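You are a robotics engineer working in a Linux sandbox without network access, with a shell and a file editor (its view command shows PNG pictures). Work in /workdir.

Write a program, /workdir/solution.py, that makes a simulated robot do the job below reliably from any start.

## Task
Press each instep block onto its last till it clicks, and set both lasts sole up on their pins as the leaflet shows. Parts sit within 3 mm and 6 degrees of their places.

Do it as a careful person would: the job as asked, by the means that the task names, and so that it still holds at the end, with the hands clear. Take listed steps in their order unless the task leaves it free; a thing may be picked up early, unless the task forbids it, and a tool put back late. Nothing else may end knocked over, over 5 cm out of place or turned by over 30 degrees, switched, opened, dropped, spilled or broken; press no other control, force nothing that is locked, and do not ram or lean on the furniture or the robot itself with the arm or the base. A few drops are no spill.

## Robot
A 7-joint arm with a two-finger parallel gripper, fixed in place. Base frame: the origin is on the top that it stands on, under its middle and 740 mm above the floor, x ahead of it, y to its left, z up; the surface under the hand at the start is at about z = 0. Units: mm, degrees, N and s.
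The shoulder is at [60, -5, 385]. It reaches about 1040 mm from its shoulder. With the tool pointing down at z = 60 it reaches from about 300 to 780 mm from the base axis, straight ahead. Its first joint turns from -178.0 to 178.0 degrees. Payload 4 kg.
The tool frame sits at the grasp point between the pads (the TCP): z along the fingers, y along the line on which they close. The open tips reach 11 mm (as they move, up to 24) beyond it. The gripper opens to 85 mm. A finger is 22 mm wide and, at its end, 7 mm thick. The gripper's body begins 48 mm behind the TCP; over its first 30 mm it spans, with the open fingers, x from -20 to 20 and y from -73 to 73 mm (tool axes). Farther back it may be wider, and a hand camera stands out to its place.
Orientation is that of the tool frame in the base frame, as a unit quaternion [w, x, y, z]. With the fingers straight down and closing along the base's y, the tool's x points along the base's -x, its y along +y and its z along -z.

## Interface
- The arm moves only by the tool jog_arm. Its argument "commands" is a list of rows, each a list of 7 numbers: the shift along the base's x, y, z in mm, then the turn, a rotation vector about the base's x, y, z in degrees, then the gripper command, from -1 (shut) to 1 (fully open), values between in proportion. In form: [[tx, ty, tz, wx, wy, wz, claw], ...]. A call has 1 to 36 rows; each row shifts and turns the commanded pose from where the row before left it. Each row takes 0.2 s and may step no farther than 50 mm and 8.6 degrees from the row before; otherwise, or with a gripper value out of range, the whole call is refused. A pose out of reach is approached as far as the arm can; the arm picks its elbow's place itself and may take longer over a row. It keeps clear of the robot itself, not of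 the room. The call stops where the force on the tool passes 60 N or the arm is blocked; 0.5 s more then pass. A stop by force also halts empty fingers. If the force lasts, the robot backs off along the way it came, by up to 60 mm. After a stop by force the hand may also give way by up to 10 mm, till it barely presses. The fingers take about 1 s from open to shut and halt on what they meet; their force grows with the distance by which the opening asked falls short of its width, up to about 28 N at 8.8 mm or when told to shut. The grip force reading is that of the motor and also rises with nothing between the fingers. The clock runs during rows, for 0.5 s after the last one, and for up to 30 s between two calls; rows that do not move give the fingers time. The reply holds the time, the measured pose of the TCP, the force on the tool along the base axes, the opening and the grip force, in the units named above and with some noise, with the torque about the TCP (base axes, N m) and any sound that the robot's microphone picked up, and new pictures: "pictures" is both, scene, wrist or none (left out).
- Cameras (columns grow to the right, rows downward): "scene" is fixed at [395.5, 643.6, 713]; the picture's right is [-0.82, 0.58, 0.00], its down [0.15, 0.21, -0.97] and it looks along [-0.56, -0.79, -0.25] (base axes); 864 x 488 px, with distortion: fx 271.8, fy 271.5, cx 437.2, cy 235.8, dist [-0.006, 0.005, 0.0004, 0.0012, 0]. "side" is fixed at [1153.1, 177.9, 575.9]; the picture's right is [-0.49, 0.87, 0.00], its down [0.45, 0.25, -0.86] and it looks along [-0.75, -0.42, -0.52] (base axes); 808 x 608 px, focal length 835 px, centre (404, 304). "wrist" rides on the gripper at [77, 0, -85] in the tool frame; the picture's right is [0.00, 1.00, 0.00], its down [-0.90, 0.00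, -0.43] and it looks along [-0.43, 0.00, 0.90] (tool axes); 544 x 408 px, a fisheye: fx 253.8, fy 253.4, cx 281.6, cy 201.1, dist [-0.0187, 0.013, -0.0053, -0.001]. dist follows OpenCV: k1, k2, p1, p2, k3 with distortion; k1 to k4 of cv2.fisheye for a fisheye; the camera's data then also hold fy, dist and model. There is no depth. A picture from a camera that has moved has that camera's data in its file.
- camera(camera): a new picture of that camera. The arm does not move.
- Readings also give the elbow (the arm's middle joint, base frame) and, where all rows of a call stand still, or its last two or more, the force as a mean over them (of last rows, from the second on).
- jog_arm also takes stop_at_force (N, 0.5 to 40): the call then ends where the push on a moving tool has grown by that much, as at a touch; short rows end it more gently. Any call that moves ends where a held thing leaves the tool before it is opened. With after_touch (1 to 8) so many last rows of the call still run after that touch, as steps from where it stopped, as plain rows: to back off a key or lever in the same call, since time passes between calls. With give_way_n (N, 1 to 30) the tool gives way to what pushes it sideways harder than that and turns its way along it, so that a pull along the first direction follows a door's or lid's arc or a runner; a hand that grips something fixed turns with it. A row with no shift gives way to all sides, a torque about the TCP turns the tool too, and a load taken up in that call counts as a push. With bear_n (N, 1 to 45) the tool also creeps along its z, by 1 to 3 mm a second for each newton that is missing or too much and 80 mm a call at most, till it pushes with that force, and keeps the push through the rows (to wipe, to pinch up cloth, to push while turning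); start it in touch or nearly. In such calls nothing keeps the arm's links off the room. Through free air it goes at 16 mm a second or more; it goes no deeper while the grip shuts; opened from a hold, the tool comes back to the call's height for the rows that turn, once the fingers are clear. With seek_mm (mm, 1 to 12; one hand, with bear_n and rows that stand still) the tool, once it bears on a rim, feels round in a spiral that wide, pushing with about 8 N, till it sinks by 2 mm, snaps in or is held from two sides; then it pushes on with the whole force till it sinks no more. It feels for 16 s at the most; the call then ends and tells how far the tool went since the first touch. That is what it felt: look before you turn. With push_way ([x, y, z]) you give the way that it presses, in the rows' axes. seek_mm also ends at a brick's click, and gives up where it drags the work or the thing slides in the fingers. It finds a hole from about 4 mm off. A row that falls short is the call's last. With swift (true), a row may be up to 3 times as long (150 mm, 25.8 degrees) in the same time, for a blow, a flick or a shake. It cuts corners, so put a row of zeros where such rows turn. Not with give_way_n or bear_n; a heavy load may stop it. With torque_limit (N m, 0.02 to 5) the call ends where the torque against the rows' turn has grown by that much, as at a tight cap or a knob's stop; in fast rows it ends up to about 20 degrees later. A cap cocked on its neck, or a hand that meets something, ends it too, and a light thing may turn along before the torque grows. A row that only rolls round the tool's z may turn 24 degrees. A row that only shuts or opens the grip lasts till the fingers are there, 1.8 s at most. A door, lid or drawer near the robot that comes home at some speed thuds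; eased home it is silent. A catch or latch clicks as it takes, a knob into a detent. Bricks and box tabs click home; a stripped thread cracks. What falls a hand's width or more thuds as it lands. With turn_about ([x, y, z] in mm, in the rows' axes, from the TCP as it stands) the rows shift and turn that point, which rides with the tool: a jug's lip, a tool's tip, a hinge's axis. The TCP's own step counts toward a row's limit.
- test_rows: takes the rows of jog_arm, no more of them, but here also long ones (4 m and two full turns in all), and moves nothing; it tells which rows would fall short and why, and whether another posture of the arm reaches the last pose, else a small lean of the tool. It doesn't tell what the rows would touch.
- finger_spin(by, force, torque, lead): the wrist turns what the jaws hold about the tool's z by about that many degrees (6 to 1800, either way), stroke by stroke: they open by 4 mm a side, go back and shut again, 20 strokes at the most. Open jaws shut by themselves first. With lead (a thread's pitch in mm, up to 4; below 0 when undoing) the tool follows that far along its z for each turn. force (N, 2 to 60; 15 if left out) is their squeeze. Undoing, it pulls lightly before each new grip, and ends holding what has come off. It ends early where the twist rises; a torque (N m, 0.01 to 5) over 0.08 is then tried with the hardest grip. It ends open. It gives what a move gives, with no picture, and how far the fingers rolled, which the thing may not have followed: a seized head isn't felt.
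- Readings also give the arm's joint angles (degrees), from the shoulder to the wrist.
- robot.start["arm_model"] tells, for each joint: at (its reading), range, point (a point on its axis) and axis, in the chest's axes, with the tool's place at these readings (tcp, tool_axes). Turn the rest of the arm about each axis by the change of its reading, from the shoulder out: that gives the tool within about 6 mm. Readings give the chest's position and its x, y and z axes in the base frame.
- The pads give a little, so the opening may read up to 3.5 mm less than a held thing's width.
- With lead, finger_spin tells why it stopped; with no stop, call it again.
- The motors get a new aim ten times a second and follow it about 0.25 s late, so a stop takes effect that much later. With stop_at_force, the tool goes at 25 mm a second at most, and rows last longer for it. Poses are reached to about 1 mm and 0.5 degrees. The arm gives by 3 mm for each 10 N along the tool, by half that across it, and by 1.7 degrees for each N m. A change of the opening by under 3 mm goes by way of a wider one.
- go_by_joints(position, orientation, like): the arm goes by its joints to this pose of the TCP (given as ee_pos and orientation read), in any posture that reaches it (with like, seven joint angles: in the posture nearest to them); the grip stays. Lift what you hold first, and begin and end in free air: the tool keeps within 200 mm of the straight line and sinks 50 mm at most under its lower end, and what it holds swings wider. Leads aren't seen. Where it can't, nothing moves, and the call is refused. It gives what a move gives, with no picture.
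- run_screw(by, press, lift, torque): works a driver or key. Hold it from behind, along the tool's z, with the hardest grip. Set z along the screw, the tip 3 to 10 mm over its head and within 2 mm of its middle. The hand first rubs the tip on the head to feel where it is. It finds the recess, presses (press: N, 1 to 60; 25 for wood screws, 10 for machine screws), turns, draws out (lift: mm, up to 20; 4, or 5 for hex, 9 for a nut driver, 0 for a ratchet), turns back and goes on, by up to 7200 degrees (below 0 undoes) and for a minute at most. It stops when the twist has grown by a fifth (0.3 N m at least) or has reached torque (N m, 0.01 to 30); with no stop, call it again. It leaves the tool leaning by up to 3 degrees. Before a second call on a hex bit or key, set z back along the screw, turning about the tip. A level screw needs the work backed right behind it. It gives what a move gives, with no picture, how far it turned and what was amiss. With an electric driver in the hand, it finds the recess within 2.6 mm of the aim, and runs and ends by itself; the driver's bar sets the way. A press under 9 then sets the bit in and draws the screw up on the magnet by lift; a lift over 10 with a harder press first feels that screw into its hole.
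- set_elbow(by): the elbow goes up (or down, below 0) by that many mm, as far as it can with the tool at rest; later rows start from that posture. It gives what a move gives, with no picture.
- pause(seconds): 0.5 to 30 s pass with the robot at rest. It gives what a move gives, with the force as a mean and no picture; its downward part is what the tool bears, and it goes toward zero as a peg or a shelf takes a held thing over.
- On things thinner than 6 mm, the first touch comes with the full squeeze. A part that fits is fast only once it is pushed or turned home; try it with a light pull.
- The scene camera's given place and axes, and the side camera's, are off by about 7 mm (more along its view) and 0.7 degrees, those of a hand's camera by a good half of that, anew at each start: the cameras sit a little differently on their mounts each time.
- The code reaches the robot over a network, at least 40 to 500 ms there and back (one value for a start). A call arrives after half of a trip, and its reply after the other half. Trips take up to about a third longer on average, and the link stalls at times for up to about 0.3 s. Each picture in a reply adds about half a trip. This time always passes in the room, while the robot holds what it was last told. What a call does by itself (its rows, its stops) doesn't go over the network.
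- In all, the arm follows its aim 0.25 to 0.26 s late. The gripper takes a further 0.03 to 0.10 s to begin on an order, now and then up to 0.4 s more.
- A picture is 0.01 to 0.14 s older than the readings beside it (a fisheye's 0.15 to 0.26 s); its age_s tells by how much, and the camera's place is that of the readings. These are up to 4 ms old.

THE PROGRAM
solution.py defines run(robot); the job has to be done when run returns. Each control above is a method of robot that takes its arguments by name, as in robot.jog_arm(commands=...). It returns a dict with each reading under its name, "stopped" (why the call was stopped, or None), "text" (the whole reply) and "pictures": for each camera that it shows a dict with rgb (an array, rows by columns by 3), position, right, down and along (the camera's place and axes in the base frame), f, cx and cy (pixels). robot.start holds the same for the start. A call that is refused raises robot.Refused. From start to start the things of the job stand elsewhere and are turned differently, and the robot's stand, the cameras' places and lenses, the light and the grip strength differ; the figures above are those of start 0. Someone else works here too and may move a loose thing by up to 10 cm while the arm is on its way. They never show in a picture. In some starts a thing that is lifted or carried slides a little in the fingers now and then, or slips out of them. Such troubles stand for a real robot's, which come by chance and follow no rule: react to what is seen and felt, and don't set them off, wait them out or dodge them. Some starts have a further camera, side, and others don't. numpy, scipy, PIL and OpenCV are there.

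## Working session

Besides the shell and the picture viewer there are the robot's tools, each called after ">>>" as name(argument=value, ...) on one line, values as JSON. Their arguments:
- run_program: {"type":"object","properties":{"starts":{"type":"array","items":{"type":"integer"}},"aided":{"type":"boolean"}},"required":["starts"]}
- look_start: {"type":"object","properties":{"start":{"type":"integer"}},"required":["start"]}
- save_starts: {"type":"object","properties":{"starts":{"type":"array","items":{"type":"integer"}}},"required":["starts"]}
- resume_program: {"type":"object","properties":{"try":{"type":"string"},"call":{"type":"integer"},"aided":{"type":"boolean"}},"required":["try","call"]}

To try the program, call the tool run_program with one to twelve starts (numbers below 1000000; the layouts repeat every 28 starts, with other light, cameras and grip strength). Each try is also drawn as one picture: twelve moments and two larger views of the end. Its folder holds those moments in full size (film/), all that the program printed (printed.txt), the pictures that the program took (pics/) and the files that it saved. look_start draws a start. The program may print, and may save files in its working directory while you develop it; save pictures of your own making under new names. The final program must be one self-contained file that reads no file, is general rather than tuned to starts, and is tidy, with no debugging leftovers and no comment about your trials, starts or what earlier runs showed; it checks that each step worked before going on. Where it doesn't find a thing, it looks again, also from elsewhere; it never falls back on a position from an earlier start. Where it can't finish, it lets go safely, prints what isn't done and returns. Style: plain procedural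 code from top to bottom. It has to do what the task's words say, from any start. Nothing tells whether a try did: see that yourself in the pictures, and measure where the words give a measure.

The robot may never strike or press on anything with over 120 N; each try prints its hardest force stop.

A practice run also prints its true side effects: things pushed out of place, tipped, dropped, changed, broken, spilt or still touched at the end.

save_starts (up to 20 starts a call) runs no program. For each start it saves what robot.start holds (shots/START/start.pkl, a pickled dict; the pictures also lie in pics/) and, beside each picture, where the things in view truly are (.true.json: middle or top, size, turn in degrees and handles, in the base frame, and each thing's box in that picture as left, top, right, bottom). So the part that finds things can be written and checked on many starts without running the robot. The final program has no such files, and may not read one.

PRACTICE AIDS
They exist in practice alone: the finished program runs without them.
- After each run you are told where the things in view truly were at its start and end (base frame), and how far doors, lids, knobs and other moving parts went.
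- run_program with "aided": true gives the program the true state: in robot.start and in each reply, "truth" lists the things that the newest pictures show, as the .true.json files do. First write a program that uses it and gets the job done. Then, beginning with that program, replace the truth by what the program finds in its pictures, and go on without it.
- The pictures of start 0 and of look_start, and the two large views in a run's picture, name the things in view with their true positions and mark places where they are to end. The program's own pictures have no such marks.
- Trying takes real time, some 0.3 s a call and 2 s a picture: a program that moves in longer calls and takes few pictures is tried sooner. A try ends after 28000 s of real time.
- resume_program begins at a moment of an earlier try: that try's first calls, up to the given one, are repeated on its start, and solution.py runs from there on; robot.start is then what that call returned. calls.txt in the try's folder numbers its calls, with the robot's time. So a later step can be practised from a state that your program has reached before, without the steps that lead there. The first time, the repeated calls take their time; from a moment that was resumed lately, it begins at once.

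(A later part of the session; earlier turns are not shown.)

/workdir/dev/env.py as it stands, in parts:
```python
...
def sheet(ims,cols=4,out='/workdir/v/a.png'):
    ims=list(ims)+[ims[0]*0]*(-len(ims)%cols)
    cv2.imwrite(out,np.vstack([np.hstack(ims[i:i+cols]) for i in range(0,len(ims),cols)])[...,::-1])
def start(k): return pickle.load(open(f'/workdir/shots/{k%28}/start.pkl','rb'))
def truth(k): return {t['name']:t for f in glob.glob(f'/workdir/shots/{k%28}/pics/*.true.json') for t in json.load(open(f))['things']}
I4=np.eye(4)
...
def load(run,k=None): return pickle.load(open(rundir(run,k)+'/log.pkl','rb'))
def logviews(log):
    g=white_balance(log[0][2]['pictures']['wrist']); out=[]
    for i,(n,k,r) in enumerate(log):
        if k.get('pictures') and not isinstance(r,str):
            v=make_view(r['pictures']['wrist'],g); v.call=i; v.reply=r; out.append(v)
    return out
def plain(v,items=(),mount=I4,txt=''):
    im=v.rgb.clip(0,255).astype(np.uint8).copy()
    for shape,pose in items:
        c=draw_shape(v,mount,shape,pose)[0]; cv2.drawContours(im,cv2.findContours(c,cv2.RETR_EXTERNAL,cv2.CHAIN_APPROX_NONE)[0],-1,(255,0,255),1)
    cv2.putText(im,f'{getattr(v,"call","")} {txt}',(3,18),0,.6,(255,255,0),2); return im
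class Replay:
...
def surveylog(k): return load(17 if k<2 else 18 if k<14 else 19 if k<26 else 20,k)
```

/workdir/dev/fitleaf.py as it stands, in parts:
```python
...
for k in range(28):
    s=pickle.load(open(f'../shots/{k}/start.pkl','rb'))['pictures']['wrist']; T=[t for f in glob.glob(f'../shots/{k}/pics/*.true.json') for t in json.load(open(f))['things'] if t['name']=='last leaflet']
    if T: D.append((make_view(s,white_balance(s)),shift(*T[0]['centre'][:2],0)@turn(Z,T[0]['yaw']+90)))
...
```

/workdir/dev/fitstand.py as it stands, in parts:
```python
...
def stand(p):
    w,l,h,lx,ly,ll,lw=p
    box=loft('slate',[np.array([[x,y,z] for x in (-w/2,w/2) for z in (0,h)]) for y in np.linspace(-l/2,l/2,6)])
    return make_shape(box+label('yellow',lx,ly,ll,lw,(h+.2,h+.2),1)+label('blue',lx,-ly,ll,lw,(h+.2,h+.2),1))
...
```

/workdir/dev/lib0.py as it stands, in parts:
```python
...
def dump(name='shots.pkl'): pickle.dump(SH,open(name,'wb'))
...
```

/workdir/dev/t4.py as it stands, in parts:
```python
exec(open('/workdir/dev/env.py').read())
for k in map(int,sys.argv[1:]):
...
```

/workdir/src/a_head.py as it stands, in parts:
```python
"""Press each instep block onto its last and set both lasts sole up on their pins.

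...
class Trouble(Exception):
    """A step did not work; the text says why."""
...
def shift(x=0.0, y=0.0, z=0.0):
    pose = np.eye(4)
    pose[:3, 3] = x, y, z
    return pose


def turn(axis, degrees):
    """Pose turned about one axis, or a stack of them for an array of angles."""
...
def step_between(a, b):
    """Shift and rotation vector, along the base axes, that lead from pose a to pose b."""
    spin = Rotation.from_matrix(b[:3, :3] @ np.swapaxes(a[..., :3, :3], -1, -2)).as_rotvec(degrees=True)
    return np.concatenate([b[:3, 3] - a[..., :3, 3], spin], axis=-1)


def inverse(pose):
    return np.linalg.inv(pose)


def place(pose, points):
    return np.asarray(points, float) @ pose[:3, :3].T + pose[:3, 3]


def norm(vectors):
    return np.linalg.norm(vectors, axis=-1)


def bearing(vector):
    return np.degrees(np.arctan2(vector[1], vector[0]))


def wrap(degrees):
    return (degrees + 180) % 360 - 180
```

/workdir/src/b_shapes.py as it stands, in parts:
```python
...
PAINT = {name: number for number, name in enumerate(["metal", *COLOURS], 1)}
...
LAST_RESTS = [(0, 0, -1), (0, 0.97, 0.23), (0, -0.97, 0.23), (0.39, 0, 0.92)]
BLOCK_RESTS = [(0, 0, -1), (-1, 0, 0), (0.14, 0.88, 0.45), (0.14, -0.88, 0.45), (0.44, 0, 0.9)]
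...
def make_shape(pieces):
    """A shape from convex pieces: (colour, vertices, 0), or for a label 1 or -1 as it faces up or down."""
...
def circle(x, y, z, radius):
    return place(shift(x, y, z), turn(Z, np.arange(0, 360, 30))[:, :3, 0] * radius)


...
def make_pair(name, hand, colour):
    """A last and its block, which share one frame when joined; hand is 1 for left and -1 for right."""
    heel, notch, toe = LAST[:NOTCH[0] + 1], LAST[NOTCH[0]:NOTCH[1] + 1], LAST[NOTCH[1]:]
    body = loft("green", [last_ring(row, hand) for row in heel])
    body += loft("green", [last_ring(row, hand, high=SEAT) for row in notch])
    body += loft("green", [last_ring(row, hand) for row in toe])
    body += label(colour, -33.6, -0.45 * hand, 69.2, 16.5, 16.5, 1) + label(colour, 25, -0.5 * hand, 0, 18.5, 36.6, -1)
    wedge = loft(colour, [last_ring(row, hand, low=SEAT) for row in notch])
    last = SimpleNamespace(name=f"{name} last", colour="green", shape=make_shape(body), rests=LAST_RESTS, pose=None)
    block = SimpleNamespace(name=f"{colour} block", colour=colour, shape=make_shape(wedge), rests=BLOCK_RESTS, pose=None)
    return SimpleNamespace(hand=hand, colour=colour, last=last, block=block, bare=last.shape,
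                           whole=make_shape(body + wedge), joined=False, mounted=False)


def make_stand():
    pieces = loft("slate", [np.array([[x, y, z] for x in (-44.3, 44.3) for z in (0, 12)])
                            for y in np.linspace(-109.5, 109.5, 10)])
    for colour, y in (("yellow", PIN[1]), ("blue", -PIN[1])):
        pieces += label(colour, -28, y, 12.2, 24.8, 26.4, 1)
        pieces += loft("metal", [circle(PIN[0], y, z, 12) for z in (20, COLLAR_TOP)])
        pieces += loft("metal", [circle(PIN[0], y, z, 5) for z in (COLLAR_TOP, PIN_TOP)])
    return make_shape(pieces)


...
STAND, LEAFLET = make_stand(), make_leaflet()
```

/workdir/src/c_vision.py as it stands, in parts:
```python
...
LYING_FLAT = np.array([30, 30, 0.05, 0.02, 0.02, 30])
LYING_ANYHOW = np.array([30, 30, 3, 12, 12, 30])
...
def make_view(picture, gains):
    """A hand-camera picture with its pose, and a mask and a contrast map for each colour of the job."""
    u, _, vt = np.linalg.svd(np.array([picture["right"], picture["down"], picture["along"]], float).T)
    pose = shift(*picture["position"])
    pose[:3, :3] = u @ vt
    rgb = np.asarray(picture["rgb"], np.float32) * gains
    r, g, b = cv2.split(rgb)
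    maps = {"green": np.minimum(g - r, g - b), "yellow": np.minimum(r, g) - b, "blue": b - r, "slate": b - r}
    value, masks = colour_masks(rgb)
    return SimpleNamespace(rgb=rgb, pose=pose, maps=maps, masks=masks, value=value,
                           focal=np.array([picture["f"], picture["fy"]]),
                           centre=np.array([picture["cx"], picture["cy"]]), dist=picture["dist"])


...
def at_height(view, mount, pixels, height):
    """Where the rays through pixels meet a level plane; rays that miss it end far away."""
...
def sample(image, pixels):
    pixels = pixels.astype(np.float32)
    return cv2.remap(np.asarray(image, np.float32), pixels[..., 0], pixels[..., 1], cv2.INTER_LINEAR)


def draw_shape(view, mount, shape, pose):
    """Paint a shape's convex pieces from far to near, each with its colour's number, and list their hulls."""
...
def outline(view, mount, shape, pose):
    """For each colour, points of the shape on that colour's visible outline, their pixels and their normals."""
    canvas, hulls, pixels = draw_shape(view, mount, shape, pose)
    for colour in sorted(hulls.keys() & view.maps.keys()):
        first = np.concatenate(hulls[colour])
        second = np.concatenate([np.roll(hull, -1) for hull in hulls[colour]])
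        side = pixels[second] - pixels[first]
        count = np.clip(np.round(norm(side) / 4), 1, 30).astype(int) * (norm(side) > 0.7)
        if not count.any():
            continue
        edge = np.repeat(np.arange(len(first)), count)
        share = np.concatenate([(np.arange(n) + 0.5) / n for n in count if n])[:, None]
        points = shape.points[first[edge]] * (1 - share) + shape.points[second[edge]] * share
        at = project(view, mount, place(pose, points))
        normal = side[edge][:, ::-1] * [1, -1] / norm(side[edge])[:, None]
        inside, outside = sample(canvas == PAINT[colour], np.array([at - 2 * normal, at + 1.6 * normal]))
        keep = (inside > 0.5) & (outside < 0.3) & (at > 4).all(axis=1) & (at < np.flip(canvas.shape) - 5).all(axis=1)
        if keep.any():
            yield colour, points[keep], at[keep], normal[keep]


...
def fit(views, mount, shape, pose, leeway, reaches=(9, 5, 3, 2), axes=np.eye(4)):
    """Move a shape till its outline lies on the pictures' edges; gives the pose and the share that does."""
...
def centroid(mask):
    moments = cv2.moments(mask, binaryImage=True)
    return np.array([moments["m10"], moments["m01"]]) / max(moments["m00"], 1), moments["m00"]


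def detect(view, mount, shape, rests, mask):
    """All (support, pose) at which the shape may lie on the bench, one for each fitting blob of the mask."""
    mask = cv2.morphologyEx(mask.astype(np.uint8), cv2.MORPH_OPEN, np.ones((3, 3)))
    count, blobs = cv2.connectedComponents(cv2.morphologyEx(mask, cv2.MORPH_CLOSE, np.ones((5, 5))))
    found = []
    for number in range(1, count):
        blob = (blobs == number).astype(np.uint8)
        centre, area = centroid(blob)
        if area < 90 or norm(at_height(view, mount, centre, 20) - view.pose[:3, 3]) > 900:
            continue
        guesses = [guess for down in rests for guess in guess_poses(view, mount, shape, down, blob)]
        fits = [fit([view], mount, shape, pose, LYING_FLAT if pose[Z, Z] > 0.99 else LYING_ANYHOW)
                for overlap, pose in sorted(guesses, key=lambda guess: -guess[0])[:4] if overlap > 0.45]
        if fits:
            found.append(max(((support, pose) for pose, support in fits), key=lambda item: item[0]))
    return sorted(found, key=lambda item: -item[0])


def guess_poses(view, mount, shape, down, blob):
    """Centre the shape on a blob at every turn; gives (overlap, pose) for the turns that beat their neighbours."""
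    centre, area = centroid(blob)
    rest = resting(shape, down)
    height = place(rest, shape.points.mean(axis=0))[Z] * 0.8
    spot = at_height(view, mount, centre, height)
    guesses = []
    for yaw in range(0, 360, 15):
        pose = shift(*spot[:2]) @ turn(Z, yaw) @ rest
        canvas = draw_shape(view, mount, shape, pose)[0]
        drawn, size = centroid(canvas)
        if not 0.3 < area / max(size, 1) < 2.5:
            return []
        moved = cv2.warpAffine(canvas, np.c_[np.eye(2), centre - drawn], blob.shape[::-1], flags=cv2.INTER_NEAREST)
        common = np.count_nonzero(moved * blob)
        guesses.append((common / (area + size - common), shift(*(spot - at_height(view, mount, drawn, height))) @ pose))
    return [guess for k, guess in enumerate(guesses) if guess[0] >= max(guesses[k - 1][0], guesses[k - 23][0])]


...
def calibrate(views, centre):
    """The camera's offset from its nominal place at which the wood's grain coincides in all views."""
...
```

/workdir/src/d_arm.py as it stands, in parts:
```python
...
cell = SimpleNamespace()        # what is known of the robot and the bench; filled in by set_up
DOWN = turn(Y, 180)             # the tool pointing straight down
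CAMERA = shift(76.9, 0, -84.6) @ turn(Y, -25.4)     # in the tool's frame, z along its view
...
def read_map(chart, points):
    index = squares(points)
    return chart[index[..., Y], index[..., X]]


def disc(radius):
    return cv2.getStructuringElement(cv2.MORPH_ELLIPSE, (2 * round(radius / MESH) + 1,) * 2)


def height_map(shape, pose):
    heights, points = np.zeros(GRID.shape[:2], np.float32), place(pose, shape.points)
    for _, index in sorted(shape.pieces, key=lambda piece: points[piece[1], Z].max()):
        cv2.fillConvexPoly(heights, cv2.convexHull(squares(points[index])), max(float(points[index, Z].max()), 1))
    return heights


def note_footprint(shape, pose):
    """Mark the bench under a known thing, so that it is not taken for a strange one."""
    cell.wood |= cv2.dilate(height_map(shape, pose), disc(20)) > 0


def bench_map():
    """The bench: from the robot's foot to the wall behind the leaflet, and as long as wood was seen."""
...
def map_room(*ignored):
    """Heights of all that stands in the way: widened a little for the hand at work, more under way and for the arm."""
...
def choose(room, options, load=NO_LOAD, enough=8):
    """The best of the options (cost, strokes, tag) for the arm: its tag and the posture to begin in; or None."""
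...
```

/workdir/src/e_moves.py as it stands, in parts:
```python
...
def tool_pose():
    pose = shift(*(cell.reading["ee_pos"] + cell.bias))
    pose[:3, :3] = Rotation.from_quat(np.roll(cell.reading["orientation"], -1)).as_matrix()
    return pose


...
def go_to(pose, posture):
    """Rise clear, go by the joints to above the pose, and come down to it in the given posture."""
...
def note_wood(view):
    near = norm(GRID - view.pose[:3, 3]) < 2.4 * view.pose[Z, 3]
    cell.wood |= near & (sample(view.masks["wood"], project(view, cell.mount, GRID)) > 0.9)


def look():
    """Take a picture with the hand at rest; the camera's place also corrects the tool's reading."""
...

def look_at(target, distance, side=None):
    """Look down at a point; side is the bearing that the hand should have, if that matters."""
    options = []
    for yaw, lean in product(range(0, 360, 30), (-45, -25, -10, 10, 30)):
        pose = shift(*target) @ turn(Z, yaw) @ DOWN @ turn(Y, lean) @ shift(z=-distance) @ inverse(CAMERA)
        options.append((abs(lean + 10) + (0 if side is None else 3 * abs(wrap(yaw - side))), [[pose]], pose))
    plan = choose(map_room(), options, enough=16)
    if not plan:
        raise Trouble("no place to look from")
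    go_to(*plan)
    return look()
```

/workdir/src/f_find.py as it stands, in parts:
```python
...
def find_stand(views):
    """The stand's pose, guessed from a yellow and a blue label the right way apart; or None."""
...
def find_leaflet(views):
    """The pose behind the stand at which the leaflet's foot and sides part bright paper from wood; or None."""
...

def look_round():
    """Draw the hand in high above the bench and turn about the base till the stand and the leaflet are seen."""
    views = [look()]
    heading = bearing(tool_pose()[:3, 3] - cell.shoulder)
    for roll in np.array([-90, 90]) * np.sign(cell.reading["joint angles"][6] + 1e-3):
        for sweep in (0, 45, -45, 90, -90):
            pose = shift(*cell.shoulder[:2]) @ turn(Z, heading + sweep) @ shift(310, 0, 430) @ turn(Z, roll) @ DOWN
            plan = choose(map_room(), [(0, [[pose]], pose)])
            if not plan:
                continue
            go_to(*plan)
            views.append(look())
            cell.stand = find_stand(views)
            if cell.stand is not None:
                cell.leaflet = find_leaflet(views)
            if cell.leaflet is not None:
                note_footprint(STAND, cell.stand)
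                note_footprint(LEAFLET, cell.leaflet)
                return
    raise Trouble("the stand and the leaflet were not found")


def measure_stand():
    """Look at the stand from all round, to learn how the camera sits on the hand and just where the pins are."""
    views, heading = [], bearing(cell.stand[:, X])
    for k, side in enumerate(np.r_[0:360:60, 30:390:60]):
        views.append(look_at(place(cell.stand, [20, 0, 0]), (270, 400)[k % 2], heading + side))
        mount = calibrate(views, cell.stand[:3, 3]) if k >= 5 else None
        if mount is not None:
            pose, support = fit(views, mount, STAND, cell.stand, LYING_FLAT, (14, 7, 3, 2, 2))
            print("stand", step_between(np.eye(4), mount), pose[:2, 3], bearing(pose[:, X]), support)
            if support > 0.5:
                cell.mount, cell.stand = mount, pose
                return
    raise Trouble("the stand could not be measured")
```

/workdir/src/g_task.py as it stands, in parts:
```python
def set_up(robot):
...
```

```bash
cd /workdir; python - <<'E'
p='/workdir/src/c_vision.py'; s=open(p).read()
s=s.replace('''    """A hand-camera picture with its pose, and a mask and a contrast map for each colour of the job."""''','''    """A hand-camera picture with its pose, a mask and a contrast map for each colour, and where fingers blind it."""''')
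s=s.replace('''    return SimpleNamespace(rgb=rgb, pose=pose, maps=maps, masks=masks, value=value,
''','''    dark = (value < 0.35 * np.percentile(value, 70)) & ~masks["green"] & ~masks["blue"]
    blind = cv2.dilate(cv2.morphologyEx(np.uint8(dark), cv2.MORPH_OPEN, np.ones((13, 13))), np.ones((9, 9))) > 0
    return SimpleNamespace(rgb=rgb, pose=pose, maps=maps, masks=masks, value=value, blind=blind,
''')
s=s.replace('''        if keep.any():
            yield''','''        keep &= sample(view.blind, at[None])[0] < 0.5
        if keep.any():
            yield''')
a=s.index('def detect('); b=s.index('def guess_poses')
s=s[:a]+'''def leeway_of(pose):
    return LYING_FLAT if pose[Z, Z] > 0.99 else LYING_ANYHOW


def detect(views, mount, shape, rests, mask):
    """For each blob in a mask of the first view, the (pose, support) of the shape that suits all views best."""
    mask = cv2.morphologyEx(np.uint8(mask & ~views[0].blind), cv2.MORPH_OPEN, np.ones((3, 3)))
    count, blobs = cv2.connectedComponents(cv2.morphologyEx(mask, cv2.MORPH_CLOSE, np.ones((5, 5))))
    for number in range(1, count):
        blob = np.uint8(blobs == number)
        centre, area = centroid(blob)
        if area < 90 or norm(at_height(views[0], mount, centre, 20) - views[0].pose[:3, 3]) > 800:
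            continue
        guesses = [guess for down in rests for guess in guess_poses(views[0], mount, shape, down, blob)]
        fits = [fit(views[:1], mount, shape, pose, leeway_of(pose)) for overlap, pose in guesses if overlap > 0.5]
        fits = [fit(views, mount, shape, pose, leeway_of(pose)) for pose, support in fits if support > 0.5]
        if fits:
            yield max(fits, key=lambda item: item[1])


'''+s[b:]
open(p,'w').write(s)
p='/workdir/src/b_shapes.py'; s=open(p).read()
a=s.index('    last = SimpleNamespace('); b=s.index('def make_stand')
s=s[:a]+'''    pair = SimpleNamespace(hand=hand, colour=colour, bare=make_shape(body), whole=make_shape(body + wedge),
                           joined=False, mounted=False)
    pair.last = make_part(f"{name} last", pair, "green", pair.bare, LAST_RESTS)
    pair.block = make_part(f"{colour} block", pair, colour, make_shape(wedge), BLOCK_RESTS)
    return pair


def make_part(name, pair, colour, shape, rests):
    """A loose part; astray means that its pose is only a hint of where to look for it."""
    return SimpleNamespace(name=name, pair=pair, colour=colour, shape=shape, rests=rests, pose=None, astray=True)


'''+s[b:]
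open(p,'w').write(s)

p='/workdir/src/f_find.py'; s=open(p).read()
a=s.index('def look_round')
s=s[:a]+'''def look_round():
    """Draw the hand in high above the bench and turn about the base till the stand and the leaflet are seen."""
    views = [look()]
    heading = bearing(tool_pose()[:3, 3] - cell.shoulder)
    for roll in np.array([-90, 90]) * np.sign(cell.reading["joint angles"][6] + 1e-3):
        for sweep in (0, 45, -45, 90, -90):
            pose = shift(*cell.shoulder[:2]) @ turn(Z, heading + sweep) @ shift(310, 0, 430) @ turn(Z, roll) @ DOWN
            plan = choose(map_room(), [(0, [[pose]], pose)])
            if plan:
                go_to(*plan)
                views.append(look())
                cell.stand = find_stand(views)
                cell.leaflet = None if cell.stand is None else find_leaflet(views)
                if cell.leaflet is not None:
                    return views
    raise Trouble("the stand and the leaflet were not found")


def along_bench():
    return [place(cell.stand, [70, y, 0]) for y in (330, -330)]


def survey():
    """Map the bench, learn how the camera sits on the hand, and measure the stand and the parts."""
    views = look_round()
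    heading = bearing(cell.stand[:, X])
    for extra in (0, 45):
        for k, target in enumerate(along_bench()):
            views.append(look_at(target, 500, heading + extra + 90 + 180 * k))
            for side, distance, lean in ((90, 300, -30), (0, 370, 15)):
                views.append(look_at(cell.stand[:3, 3], distance, heading + extra + side + 180 * k, lean))
        mount = calibrate(views, cell.stand[:3, 3])
        pose, support = (None, 0) if mount is None else fit(views, mount, STAND, cell.stand, LYING_FLAT, (14, 7, 3, 2))
        if support > 0.5:
            break
    else:
        raise Trouble("the stand could not be measured")
    cell.mount, cell.stand = mount, pose
    leaflet = find_leaflet(views)
    cell.leaflet = cell.leaflet if leaflet is None else leaflet
    note_footprint(STAND, cell.stand)
    note_footprint(LEAFLET, cell.leaflet)
    for part in cell.parts:
        find_part(part, views[::-1], part.rests[:1])


def blinded(view, part):
    """The view without the pixels of the leaflet and of what could hide the part or be taken for it."""
    things = [(LEAFLET, cell.leaflet)]
    things += [(other.shape, tool_pose() @ inverse(cell.grip) if other is cell.held else other.pose)
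               for other in cell.parts if other is not part and not other.astray
               and (other is cell.held or other.colour == part.colour)]
    covered = np.max([draw_shape(view, cell.mount, shape, pose)[0] for shape, pose in things], axis=0)
    return SimpleNamespace(**{**vars(view), "blind": view.blind | (cv2.dilate(covered, np.ones((7, 7))) > 0)})


def colour_share(views, shape, pose, painted, seen):
    """Of the pixels in which a shape should show the colour painted, the share that have the colour seen."""
    pixels = np.concatenate([view.masks[seen][(draw_shape(view, cell.mount, shape, pose)[0] == PAINT[painted]) & ~view.blind]
                             for view in views])
    return pixels.sum() / (len(pixels) + 10)


def is_genuine(part, views, pose):
    """Whether a fitted pose is on the bench, is filled by the part's colour and does not bear the other pair's."""
    own, other = part.pair.colour, {"yellow": "blue", "blue": "yellow"}[part.pair.colour]
    return (read_map(cv2.dilate(np.uint8(bench_map()[0]), disc(40)), place(pose, part.shape.middle))
            and colour_share(views, part.shape, pose, part.colour, part.colour) > 0.6
            and colour_share(views, part.shape, pose, own, own) >= colour_share(views, part.shape, pose, own, other))


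def find_part(part, views, rests):
    """Find a part anywhere in the views; tells whether it was there."""
    views = [blinded(view, part) for view in views]
    for k, view in enumerate(views):
        mask = view.masks[part.colour] | view.masks[part.pair.colour]
        for pose, support in detect([view, *views[:k], *views[k + 1:]], cell.mount, part.shape, rests, mask):
            print("   cand", part.name, k, "%.2f" % support, pose[:2, 3], is_genuine(part, views, pose)) if cell.verbose else None
            if support > 0.6 and is_genuine(part, views, pose):
                part.pose, part.astray = pose, False
                note_footprint(part.shape, pose)
                return True
    return False


'''
open(p,'w').write(s)
p='/workdir/src/e_moves.py'; s=open(p).read()
s=s.replace("def look_at(target, distance, side=None):","def look_at(target, distance, side=None, slant=-10):")
s=s.replace("(-45, -25, -10, 10, 30)","(-45, -30, -10, 15, 35)").replace("abs(lean + 10) +","3 * abs(lean - slant) +")
open(p,'w').write(s)
E
cat > dev/t5.py <<'E'
exec(open('/workdir/dev/env.py').read())
for k in map(int,sys.argv[1:]):
    log=surveylog(k); set_up(Replay(log)); V=logviews(log); S=find_stand(V); cell.verbose=False
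    cell.mount=calibrate(V,S[:3,3]); cell.stand,s=fit(V,cell.mount,STAND,S,LYING_FLAT,(14,7,3,2))
    cell.leaflet=find_leaflet(V); T=truth(k); t0=time.time()
    for v in V: note_wood(v); T.update({t['name']:t for t in v.reply['truth']})
    note_footprint(STAND,cell.stand); note_footprint(LEAFLET,cell.leaflet)
    t=T['last leaflet']; out='%2d %.2f %.2f leaf %.2f %s %.0f'%(k,s,bearing(cell.stand[:,0]),cell.debug,place(inverse(cell.leaflet),t['centre'])[:2].round(),wrap(t['yaw']+90-bearing(cell.leaflet[:,0])))
    for part in cell.parts:
        t=T[part.name.replace('block','instep block')]
        if find_part(part,V[::-1],part.rests[:1]): out+=' | %s %.1f'%(place(inverse(part.pose),t['centre'])[:2].round(1),wrap(t['yaw']+90-bearing(part.pose[:,0])))
        else: out+=' | MISSING'
    print(out,'%.1fs'%(time.time()-t0),flush=True)
    cell.robot=None; cell.reading={kk:v for kk,v in cell.reading.items() if kk!='pictures'}
    pickle.dump(vars(cell),open(f'/workdir/dev/cell{k}.pkl','wb'))
E
OMP_NUM_THREADS=1 python dev/t5.py $(seq 0 13) > /tmp/a & OMP_NUM_THREADS=1 python dev/t5.py $(seq 14 27) > /tmp/b; wait; cat /tmp/a /tmp/b
```

```text
 0 0.85 -89.94 leaf 1.00 [2. 6.] -1 | [-0.7 -0.2] -0.6 | [5.8 0.3] 0.6 | [-0.5 -0.5] -0.6 | [ 6.2 -0.1] 0.2 2.6s
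 1 0.79 -44.97 leaf 1.00 [8. 1.] 1 | [1.2 0.3] -0.0 | [4.6 0.2] 0.4 | [-1.5  1.4] 0.2 | [ 6.7 -2.3] 0.0 4.5s
 2 0.77 -44.99 leaf 1.00 [7. 5.] -2 | [0.5 0.2] 0.2 | [ 5.5 -0.5] 1.9 | [0.7 0.5] -0.6 | [ 7.3 -0.8] -0.0 3.5s
 3 0.84 -89.92 leaf 1.00 [8. 0.] -0 | [-0.3  0. ] 0.7 | [5.2 1. ] -0.1 | [0.4 0.2] -0.6 | [ 5.6 -1.7] -0.4 3.3s
 4 0.80 45.11 leaf 1.00 [ 9. -0.] -0 | [-0.5  1.5] 0.4 | [4.  2.2] 0.4 | [-1.  -0.4] -0.1 | [ 6.3 -0.1] 0.0 3.8s
 5 0.73 -44.88 leaf 1.00 [ 8. -1.] -0 | [-0.6 -1. ] -0.4 | [5.3 0.9] 0.1 | [0.4 0. ] -0.4 | [ 6.4 -0.5] -1.1 3.1s
 6 0.80 -89.95 leaf 1.00 [-0. -2.] 1 | [-1.4 -1.4] -0.1 | [6.9 0.4] 0.1 | [-0.8 -0.5] 0.2 | [ 4.8 -1.7] 0.2 3.5s
 7 0.80 -89.94 leaf 1.00 [ 4. -4.] -0 | [-0.  -0.1] -0.0 | [6.5 1.9] 0.4 | [ 0.1 -1. ] 0.0 | [ 4.3 -0.9] 0.3 3.9s
 8 0.85 -89.95 leaf 1.00 [3. 2.] -0 | [0.8 0.6] 0.0 | [5.5 2.1] 0.0 | [0.  0.3] 0.1 | [ 5.3 -0. ] -1.6 3.2s
 9 0.84 -89.89 leaf 1.00 [3. 1.] 1 | [-1.1 -0.7] 0.6 | [5.8 0.3] -0.0 | [ 0.5 -0.4] -0.6 | [ 5.5 -1.9] -0.7 4.4s
10 0.82 -44.95 leaf 1.00 [2. 3.] 1 | [-1.  -0.4] 0.2 | [6.7 1.4] -0.1 | [0.2 0.4] -0.5 | [ 4.5 -1.2] -0.7 3.8s
11 0.85 0.10 leaf 1.00 [4. 1.] 1 | [-0.5  0.4] 0.2 | [5.4 1.6] -0.1 | [ 0.1 -0.2] -0.2 | [ 4.7 -1.6] -0.3 4.2s
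12 0.70 -44.93 leaf 1.00 [6. 5.] 1 | [ 0.6 -0.2] 0.5 | [6.2 1.1] 1.0 | [0.  0.3] -0.2 | [ 5. -1.] -1.9 3.5s
13 0.85 -44.89 leaf 1.00 [ 9. -2.] -0 | [ 1.  -1.1] 0.1 | [ 5.2 -0.1] 0.5 | [0.8 0.5] -0.3 | [ 7.5 -0.8] 0.1 3.7s
14 0.80 -44.87 leaf 1.00 [ 5. -2.] 2 | MISSING | [5.7 1.5] 0.7 | [-0.5  1.2] -0.1 | [ 5.5 -0.5] -0.0 8.8s
15 0.78 0.02 leaf 1.00 [ 6. -4.] 1 | [-0.8 -0.3] 0.5 | [7.5 0.4] -0.1 | [-1.5  0.7] 0.3 | [7.1 0.1] -0.3 3.2s
16 0.81 -44.98 leaf 0.96 [ 7. -2.] 1 | [-0.3 -0.1] 0.4 | [5.6 0.6] -0.1 | [0.3 0. ] -0.1 | [ 5.6 -0.5] 0.8 4.9s
17 0.84 0.04 leaf 0.95 [8. 2.] -0 | [0.7 0.9] -0.1 | [7.  1.2] 0.7 | [-0.2 -0.9] 0.1 | [ 4.1 -1.1] -0.5 4.0s
18 0.83 -44.92 leaf 1.00 [5. 3.] -1 | [-0.3 -1. ] -0.5 | [ 5.3 -0.3] 0.1 | [ 0.1 -0.7] -0.3 | [ 4.3 -0.5] -0.6 4.1s
19 0.88 -89.93 leaf 1.00 [9. 0.] -0 | [-0.8 -1.4] 0.4 | [5.2 2.3] 0.4 | [ 1.2 -0.2] -0.6 | [6.  0.8] -0.6 2.5s
20 0.81 90.14 leaf 1.00 [ 7. -1.] -0 | [ 0.5 -0. ] -0.0 | [5.1 1.3] -0.2 | [ 0.2 -0.6] -0.3 | [ 5.1 -1. ] -0.5 3.7s
21 0.85 -44.92 leaf 1.00 [2. 3.] 1 | [-0.5  0.4] 0.1 | [6.4 0.6] -0.1 | [ 0.4 -0.4] -0.2 | [ 5.8 -1.6] 0.7 3.9s
22 0.75 -44.93 leaf 1.00 [ 6. -2.] -0 | [-0.3 -0.1] -0.1 | [5.6 1.8] 0.1 | [0.2 1.1] 0.2 | [ 5.2 -0.6] -0.0 2.3s
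23 0.78 0.04 leaf 0.99 [ 2. -5.] -0 | [0.  0.4] -0.3 | [5.7 1.9] 0.5 | [-0.1  0.7] 0.1 | [ 6.3 -1. ] -0.0 3.6s
24 0.82 -44.94 leaf 1.00 [ 8. -1.] -0 | [-0.9 -0.2] 0.0 | [6.2 0.4] 0.6 | [0.1 0.9] -0.2 | [ 4.5 -1.6] -1.0 3.1s
25 0.69 -89.93 leaf 1.00 [10. -1.] -1 | [ 0.1 -0.7] 0.1 | [4.8 1.4] 0.3 | [ 0.5 -0. ] -0.5 | [ 3.9 -1.7] -0.7 3.7s
26 0.84 -89.95 leaf 1.00 [ 1. -1.] -0 | [-0.3  0.8] 0.5 | [6.8 1.3] 0.6 | [0.2 1.3] 0.2 | [ 4.9 -2.7] -0.4 2.7s
27 0.83 0.07 leaf 1.00 [4. 5.] -1 | [ 0.9 -0.4] 0.2 | [5.1 1.7] -0.2 | [0.  0.4] -0.3 | [ 6.2 -0.6] -0.6 4.0s
```

```bash
cd /workdir; cat > dev/t6.py <<'E'
exec(open('/workdir/dev/env.py').read())
for k in map(int,sys.argv[1:]):
    log=surveylog(k); set_up(Replay(log)); V=logviews(log); S=find_stand(V); cell.verbose=False
    B=[]
    for v in V:
        cell.reading=v.reply; C=tool_pose()@CAMERA; B.append(v.pose[:3,3]-C[:3,3])
    print(k,'bias',np.mean(B,0),np.std(B,0))
    for mode in (0,1):
        if mode:
            for v,b in zip(V,B): v.pose[:3,3]-=b
        cell.mount=calibrate(V,S[:3,3]); cell.stand,s=fit(V,cell.mount,STAND,S,LYING_FLAT,(14,7,3,2))
        P=np.array([fit([v],cell.mount,STAND,cell.stand,LYING_FLAT,(3,2))[0][:2,3] for v in V[-9:-3]])
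        print('   ',mode,step_between(I4,cell.mount),cell.stand[:2,3],'%.2f %.2f'%(s,bearing(cell.stand[:,0])),P.std(0))
E
OMP_NUM_THREADS=1 python dev/t6.py 0 3 8 9 > /tmp/a & OMP_NUM_THREADS=1 python dev/t6.py 19 26 6 7 > /tmp/b; wait; cat /tmp/a /tmp/b
python - <<'E'
exec(open('/workdir/dev/env.py').read())
vars(cell).update(pickle.load(open('/workdir/dev/cell14.pkl','rb'))); V=logviews(surveylog(14)); cell.verbose=True
part=cell.parts[0]; find_part(part,V[::-1],part.rests[:1])
sheet([plain(v,[(p.shape,p.pose) for p in cell.parts if p.pose is not None],cell.mount) for v in V[-6:]],3)
E
```

```text
0 bias [ 0.57  0.61 -0.03] [0.14 0.12 0.07]
    0 [-2.65  1.57 -1.46 -0.14  0.29 -0.04] [ 354.78 -249.37] 0.85 -89.94 [0.25 0.2 ]
    1 [-2.53  1.72 -1.51 -0.13  0.27 -0.04] [ 354.23 -249.93] 0.85 -89.94 [0.19 0.24]
3 bias [-0.54 -0.28 -0.04] [0.14 0.14 0.1 ]
    0 [ 0.76  3.75 -7.75 -0.02  0.49  0.29] [ 354.5  -200.08] 0.84 -89.92 [0.25 0.16]
    1 [ 0.82  3.91 -7.7  -0.    0.47  0.31] [ 355.   -199.78] 0.84 -89.94 [0.27 0.18]
8 bias [ 0.57 -0.59  0.06] [0.14 0.17 0.19]
    0 [-1.23 -3.67 10.42 -0.04 -0.1  -0.21] [ 455.88 -200.59] 0.85 -89.95 [0.21 0.17]
    1 [-1.27 -3.48 10.43 -0.03 -0.1  -0.22] [ 455.26 -199.99] 0.85 -89.95 [0.2  0.23]
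9 bias [-0.44  0.65  0.11] [0.2  0.2  0.14]
    0 [ 1.23  2.11 -1.46  0.28  0.02 -0.2 ] [ 354.85 -249.22] 0.84 -89.89 [0.13 0.11]
    1 [ 1.43  1.85 -1.77  0.23  0.   -0.19] [ 355.28 -249.74] 0.84 -89.91 [0.16 0.12]
19 bias [-0.1   0.79 -0.09] [0.11 0.22 0.17]
    0 [-0.19  3.8  -0.04  0.18  0.3  -0.03] [ 454.35 -199.05] 0.88 -89.93 [0.16 0.17]
    1 [-0.17  4.06  0.19  0.22  0.3  -0.02] [ 454.46 -199.77] 0.89 -89.95 [0.22 0.22]
26 bias [ 0.57 -0.53 -0.07] [0.11 0.14 0.12]
    0 [-1.34  0.58 -2.42  0.26  0.07 -0.33] [ 455.62 -200.82] 0.84 -89.95 [0.15 0.19]
    1 [-1.08  0.56 -2.67  0.25  0.04 -0.33] [ 455.04 -200.3 ] 0.85 -89.96 [0.19 0.21]
6 bias [ 0.76  0.25 -0.01] [0.13 0.08 0.18]
    0 [ 1.58 -4.95 -1.6  -0.19 -0.05  0.34] [ 456.04 -250.17] 0.80 -89.95 [0.29 0.18]
    1 [ 1.58 -5.07 -1.53 -0.21 -0.05  0.36] [ 455.28 -250.39] 0.80 -89.97 [0.3  0.17]
7 bias [-0.62 -0.34  0.  ] [0.16 0.13 0.19]
    0 [-1.55  0.83 -2.99 -0.07  0.32  0.71] [ 454.62 -151.12] 0.80 -89.94 [0.29 0.25]
    1 [-1.58  1.08 -2.99 -0.05  0.32  0.71] [ 455.25 -150.77] 0.79 -89.96 [0.3  0.27]
   cand left last 1 0.91 [275.62 663.19] 0
   cand left last 3 0.91 [275.63 663.19] 0
   cand left last 4 0.91 [275.63 663.19] 0
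   cand left last 7 0.91 [275.63 663.18] 0
   cand left last 8 0.91 [275.63 663.2 ] 0
   cand left last 10 0.91 [275.62 663.19] 0
```

View /workdir/v/a.png

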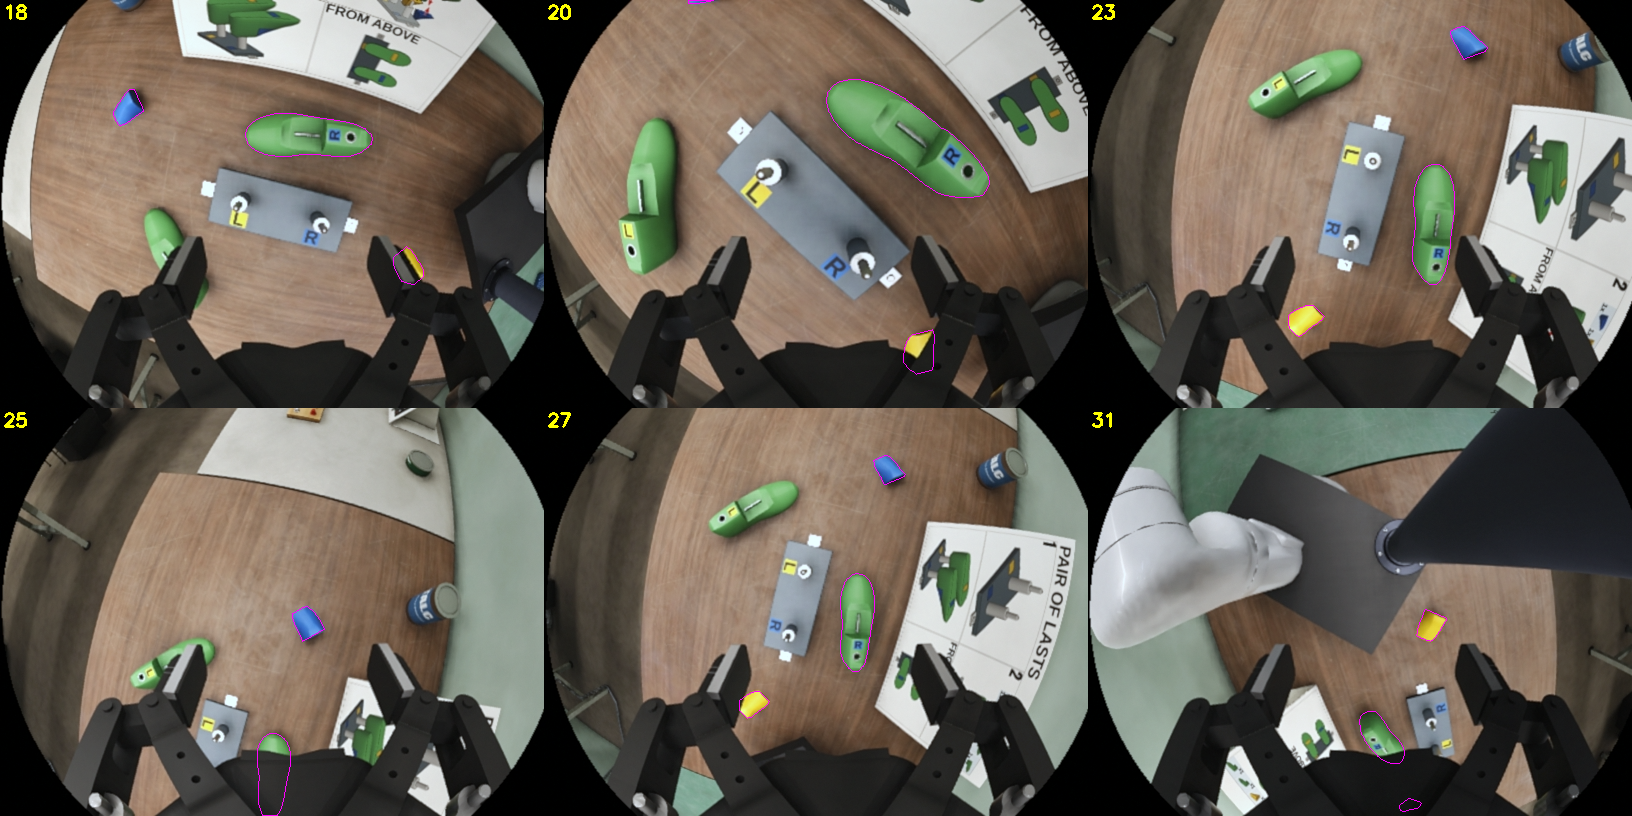

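```bash
cd /workdir; python - <<'E'
exec(open('/workdir/dev/env.py').read())
ims=[]
for k in range(28):
    vars(cell).update(pickle.load(open(f'/workdir/dev/cell{k}.pkl','rb')))
    im=np.dstack([cell.wood*200]*3).astype(np.uint8); im[...,2]=bench_map()[0]*200
    cv2.circle(im,(230,230),4,(255,0,0),-1)
    for p in cell.parts:
        if p.pose is not None: im[height_map(p.shape,p.pose)>0]=(0,150,0)
    im=cv2.resize(im,(300,300),interpolation=cv2.INTER_AREA); cv2.putText(im,str(k),(3,15),0,.5,(255,255,255)); ims.append(im)
    print(k,start(k)['pictures']['scene']['position'],end='; ')
sheet(ims,7)
ims=[cv2.resize(start(k)['pictures'][c]['rgb'],(700,460)) for k in (14,0,20) for c in ('scene','side')]
sheet(ims,2,'/workdir/v/b.png')
E
```

```text
0 [395.5 643.6 713. ]; 1 [  56.1 -500.   549.6]; 2 [  50.5 -643.9  709.6]; 3 [ 399.7 -494.7  548.8]; 4 [ 51.1 493.4 550.4]; 5 [  54.2 -497.4  708.5]; 6 [222.  492.9 711.5]; 7 [405.  495.3 550.5]; 8 [ 220.1 -494.1  549.3]; 9 [398.8 493.6 550.1]; 10 [  53.8 -645.6  709.2]; 11 [225.  500.9 708.6]; 12 [405.7 646.6 710.2]; 13 [403.8 643.7 551.4]; 14 [ 51. 646. 708.]; 15 [218.  648.1 707.3]; 16 [ 56.7 646.9 551.4]; 17 [397.4 647.9 707.5]; 18 [ 52.3 643.6 550.4]; 19 [ 402.7 -495.5  548.7]; 20 [ 55.2 498.1 708.9]; 21 [402.7 494.9 549.3]; 22 [  51.3 -643.4  550.5]; 23 [ 397.1 -643.5  551. ]; 24 [  51.7 -643.2  710.9]; 25 [396.3 493.9 551.1]; 26 [ 400.7 -494.3  549.2]; 27 [221.9 646.  708.2]; 
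```

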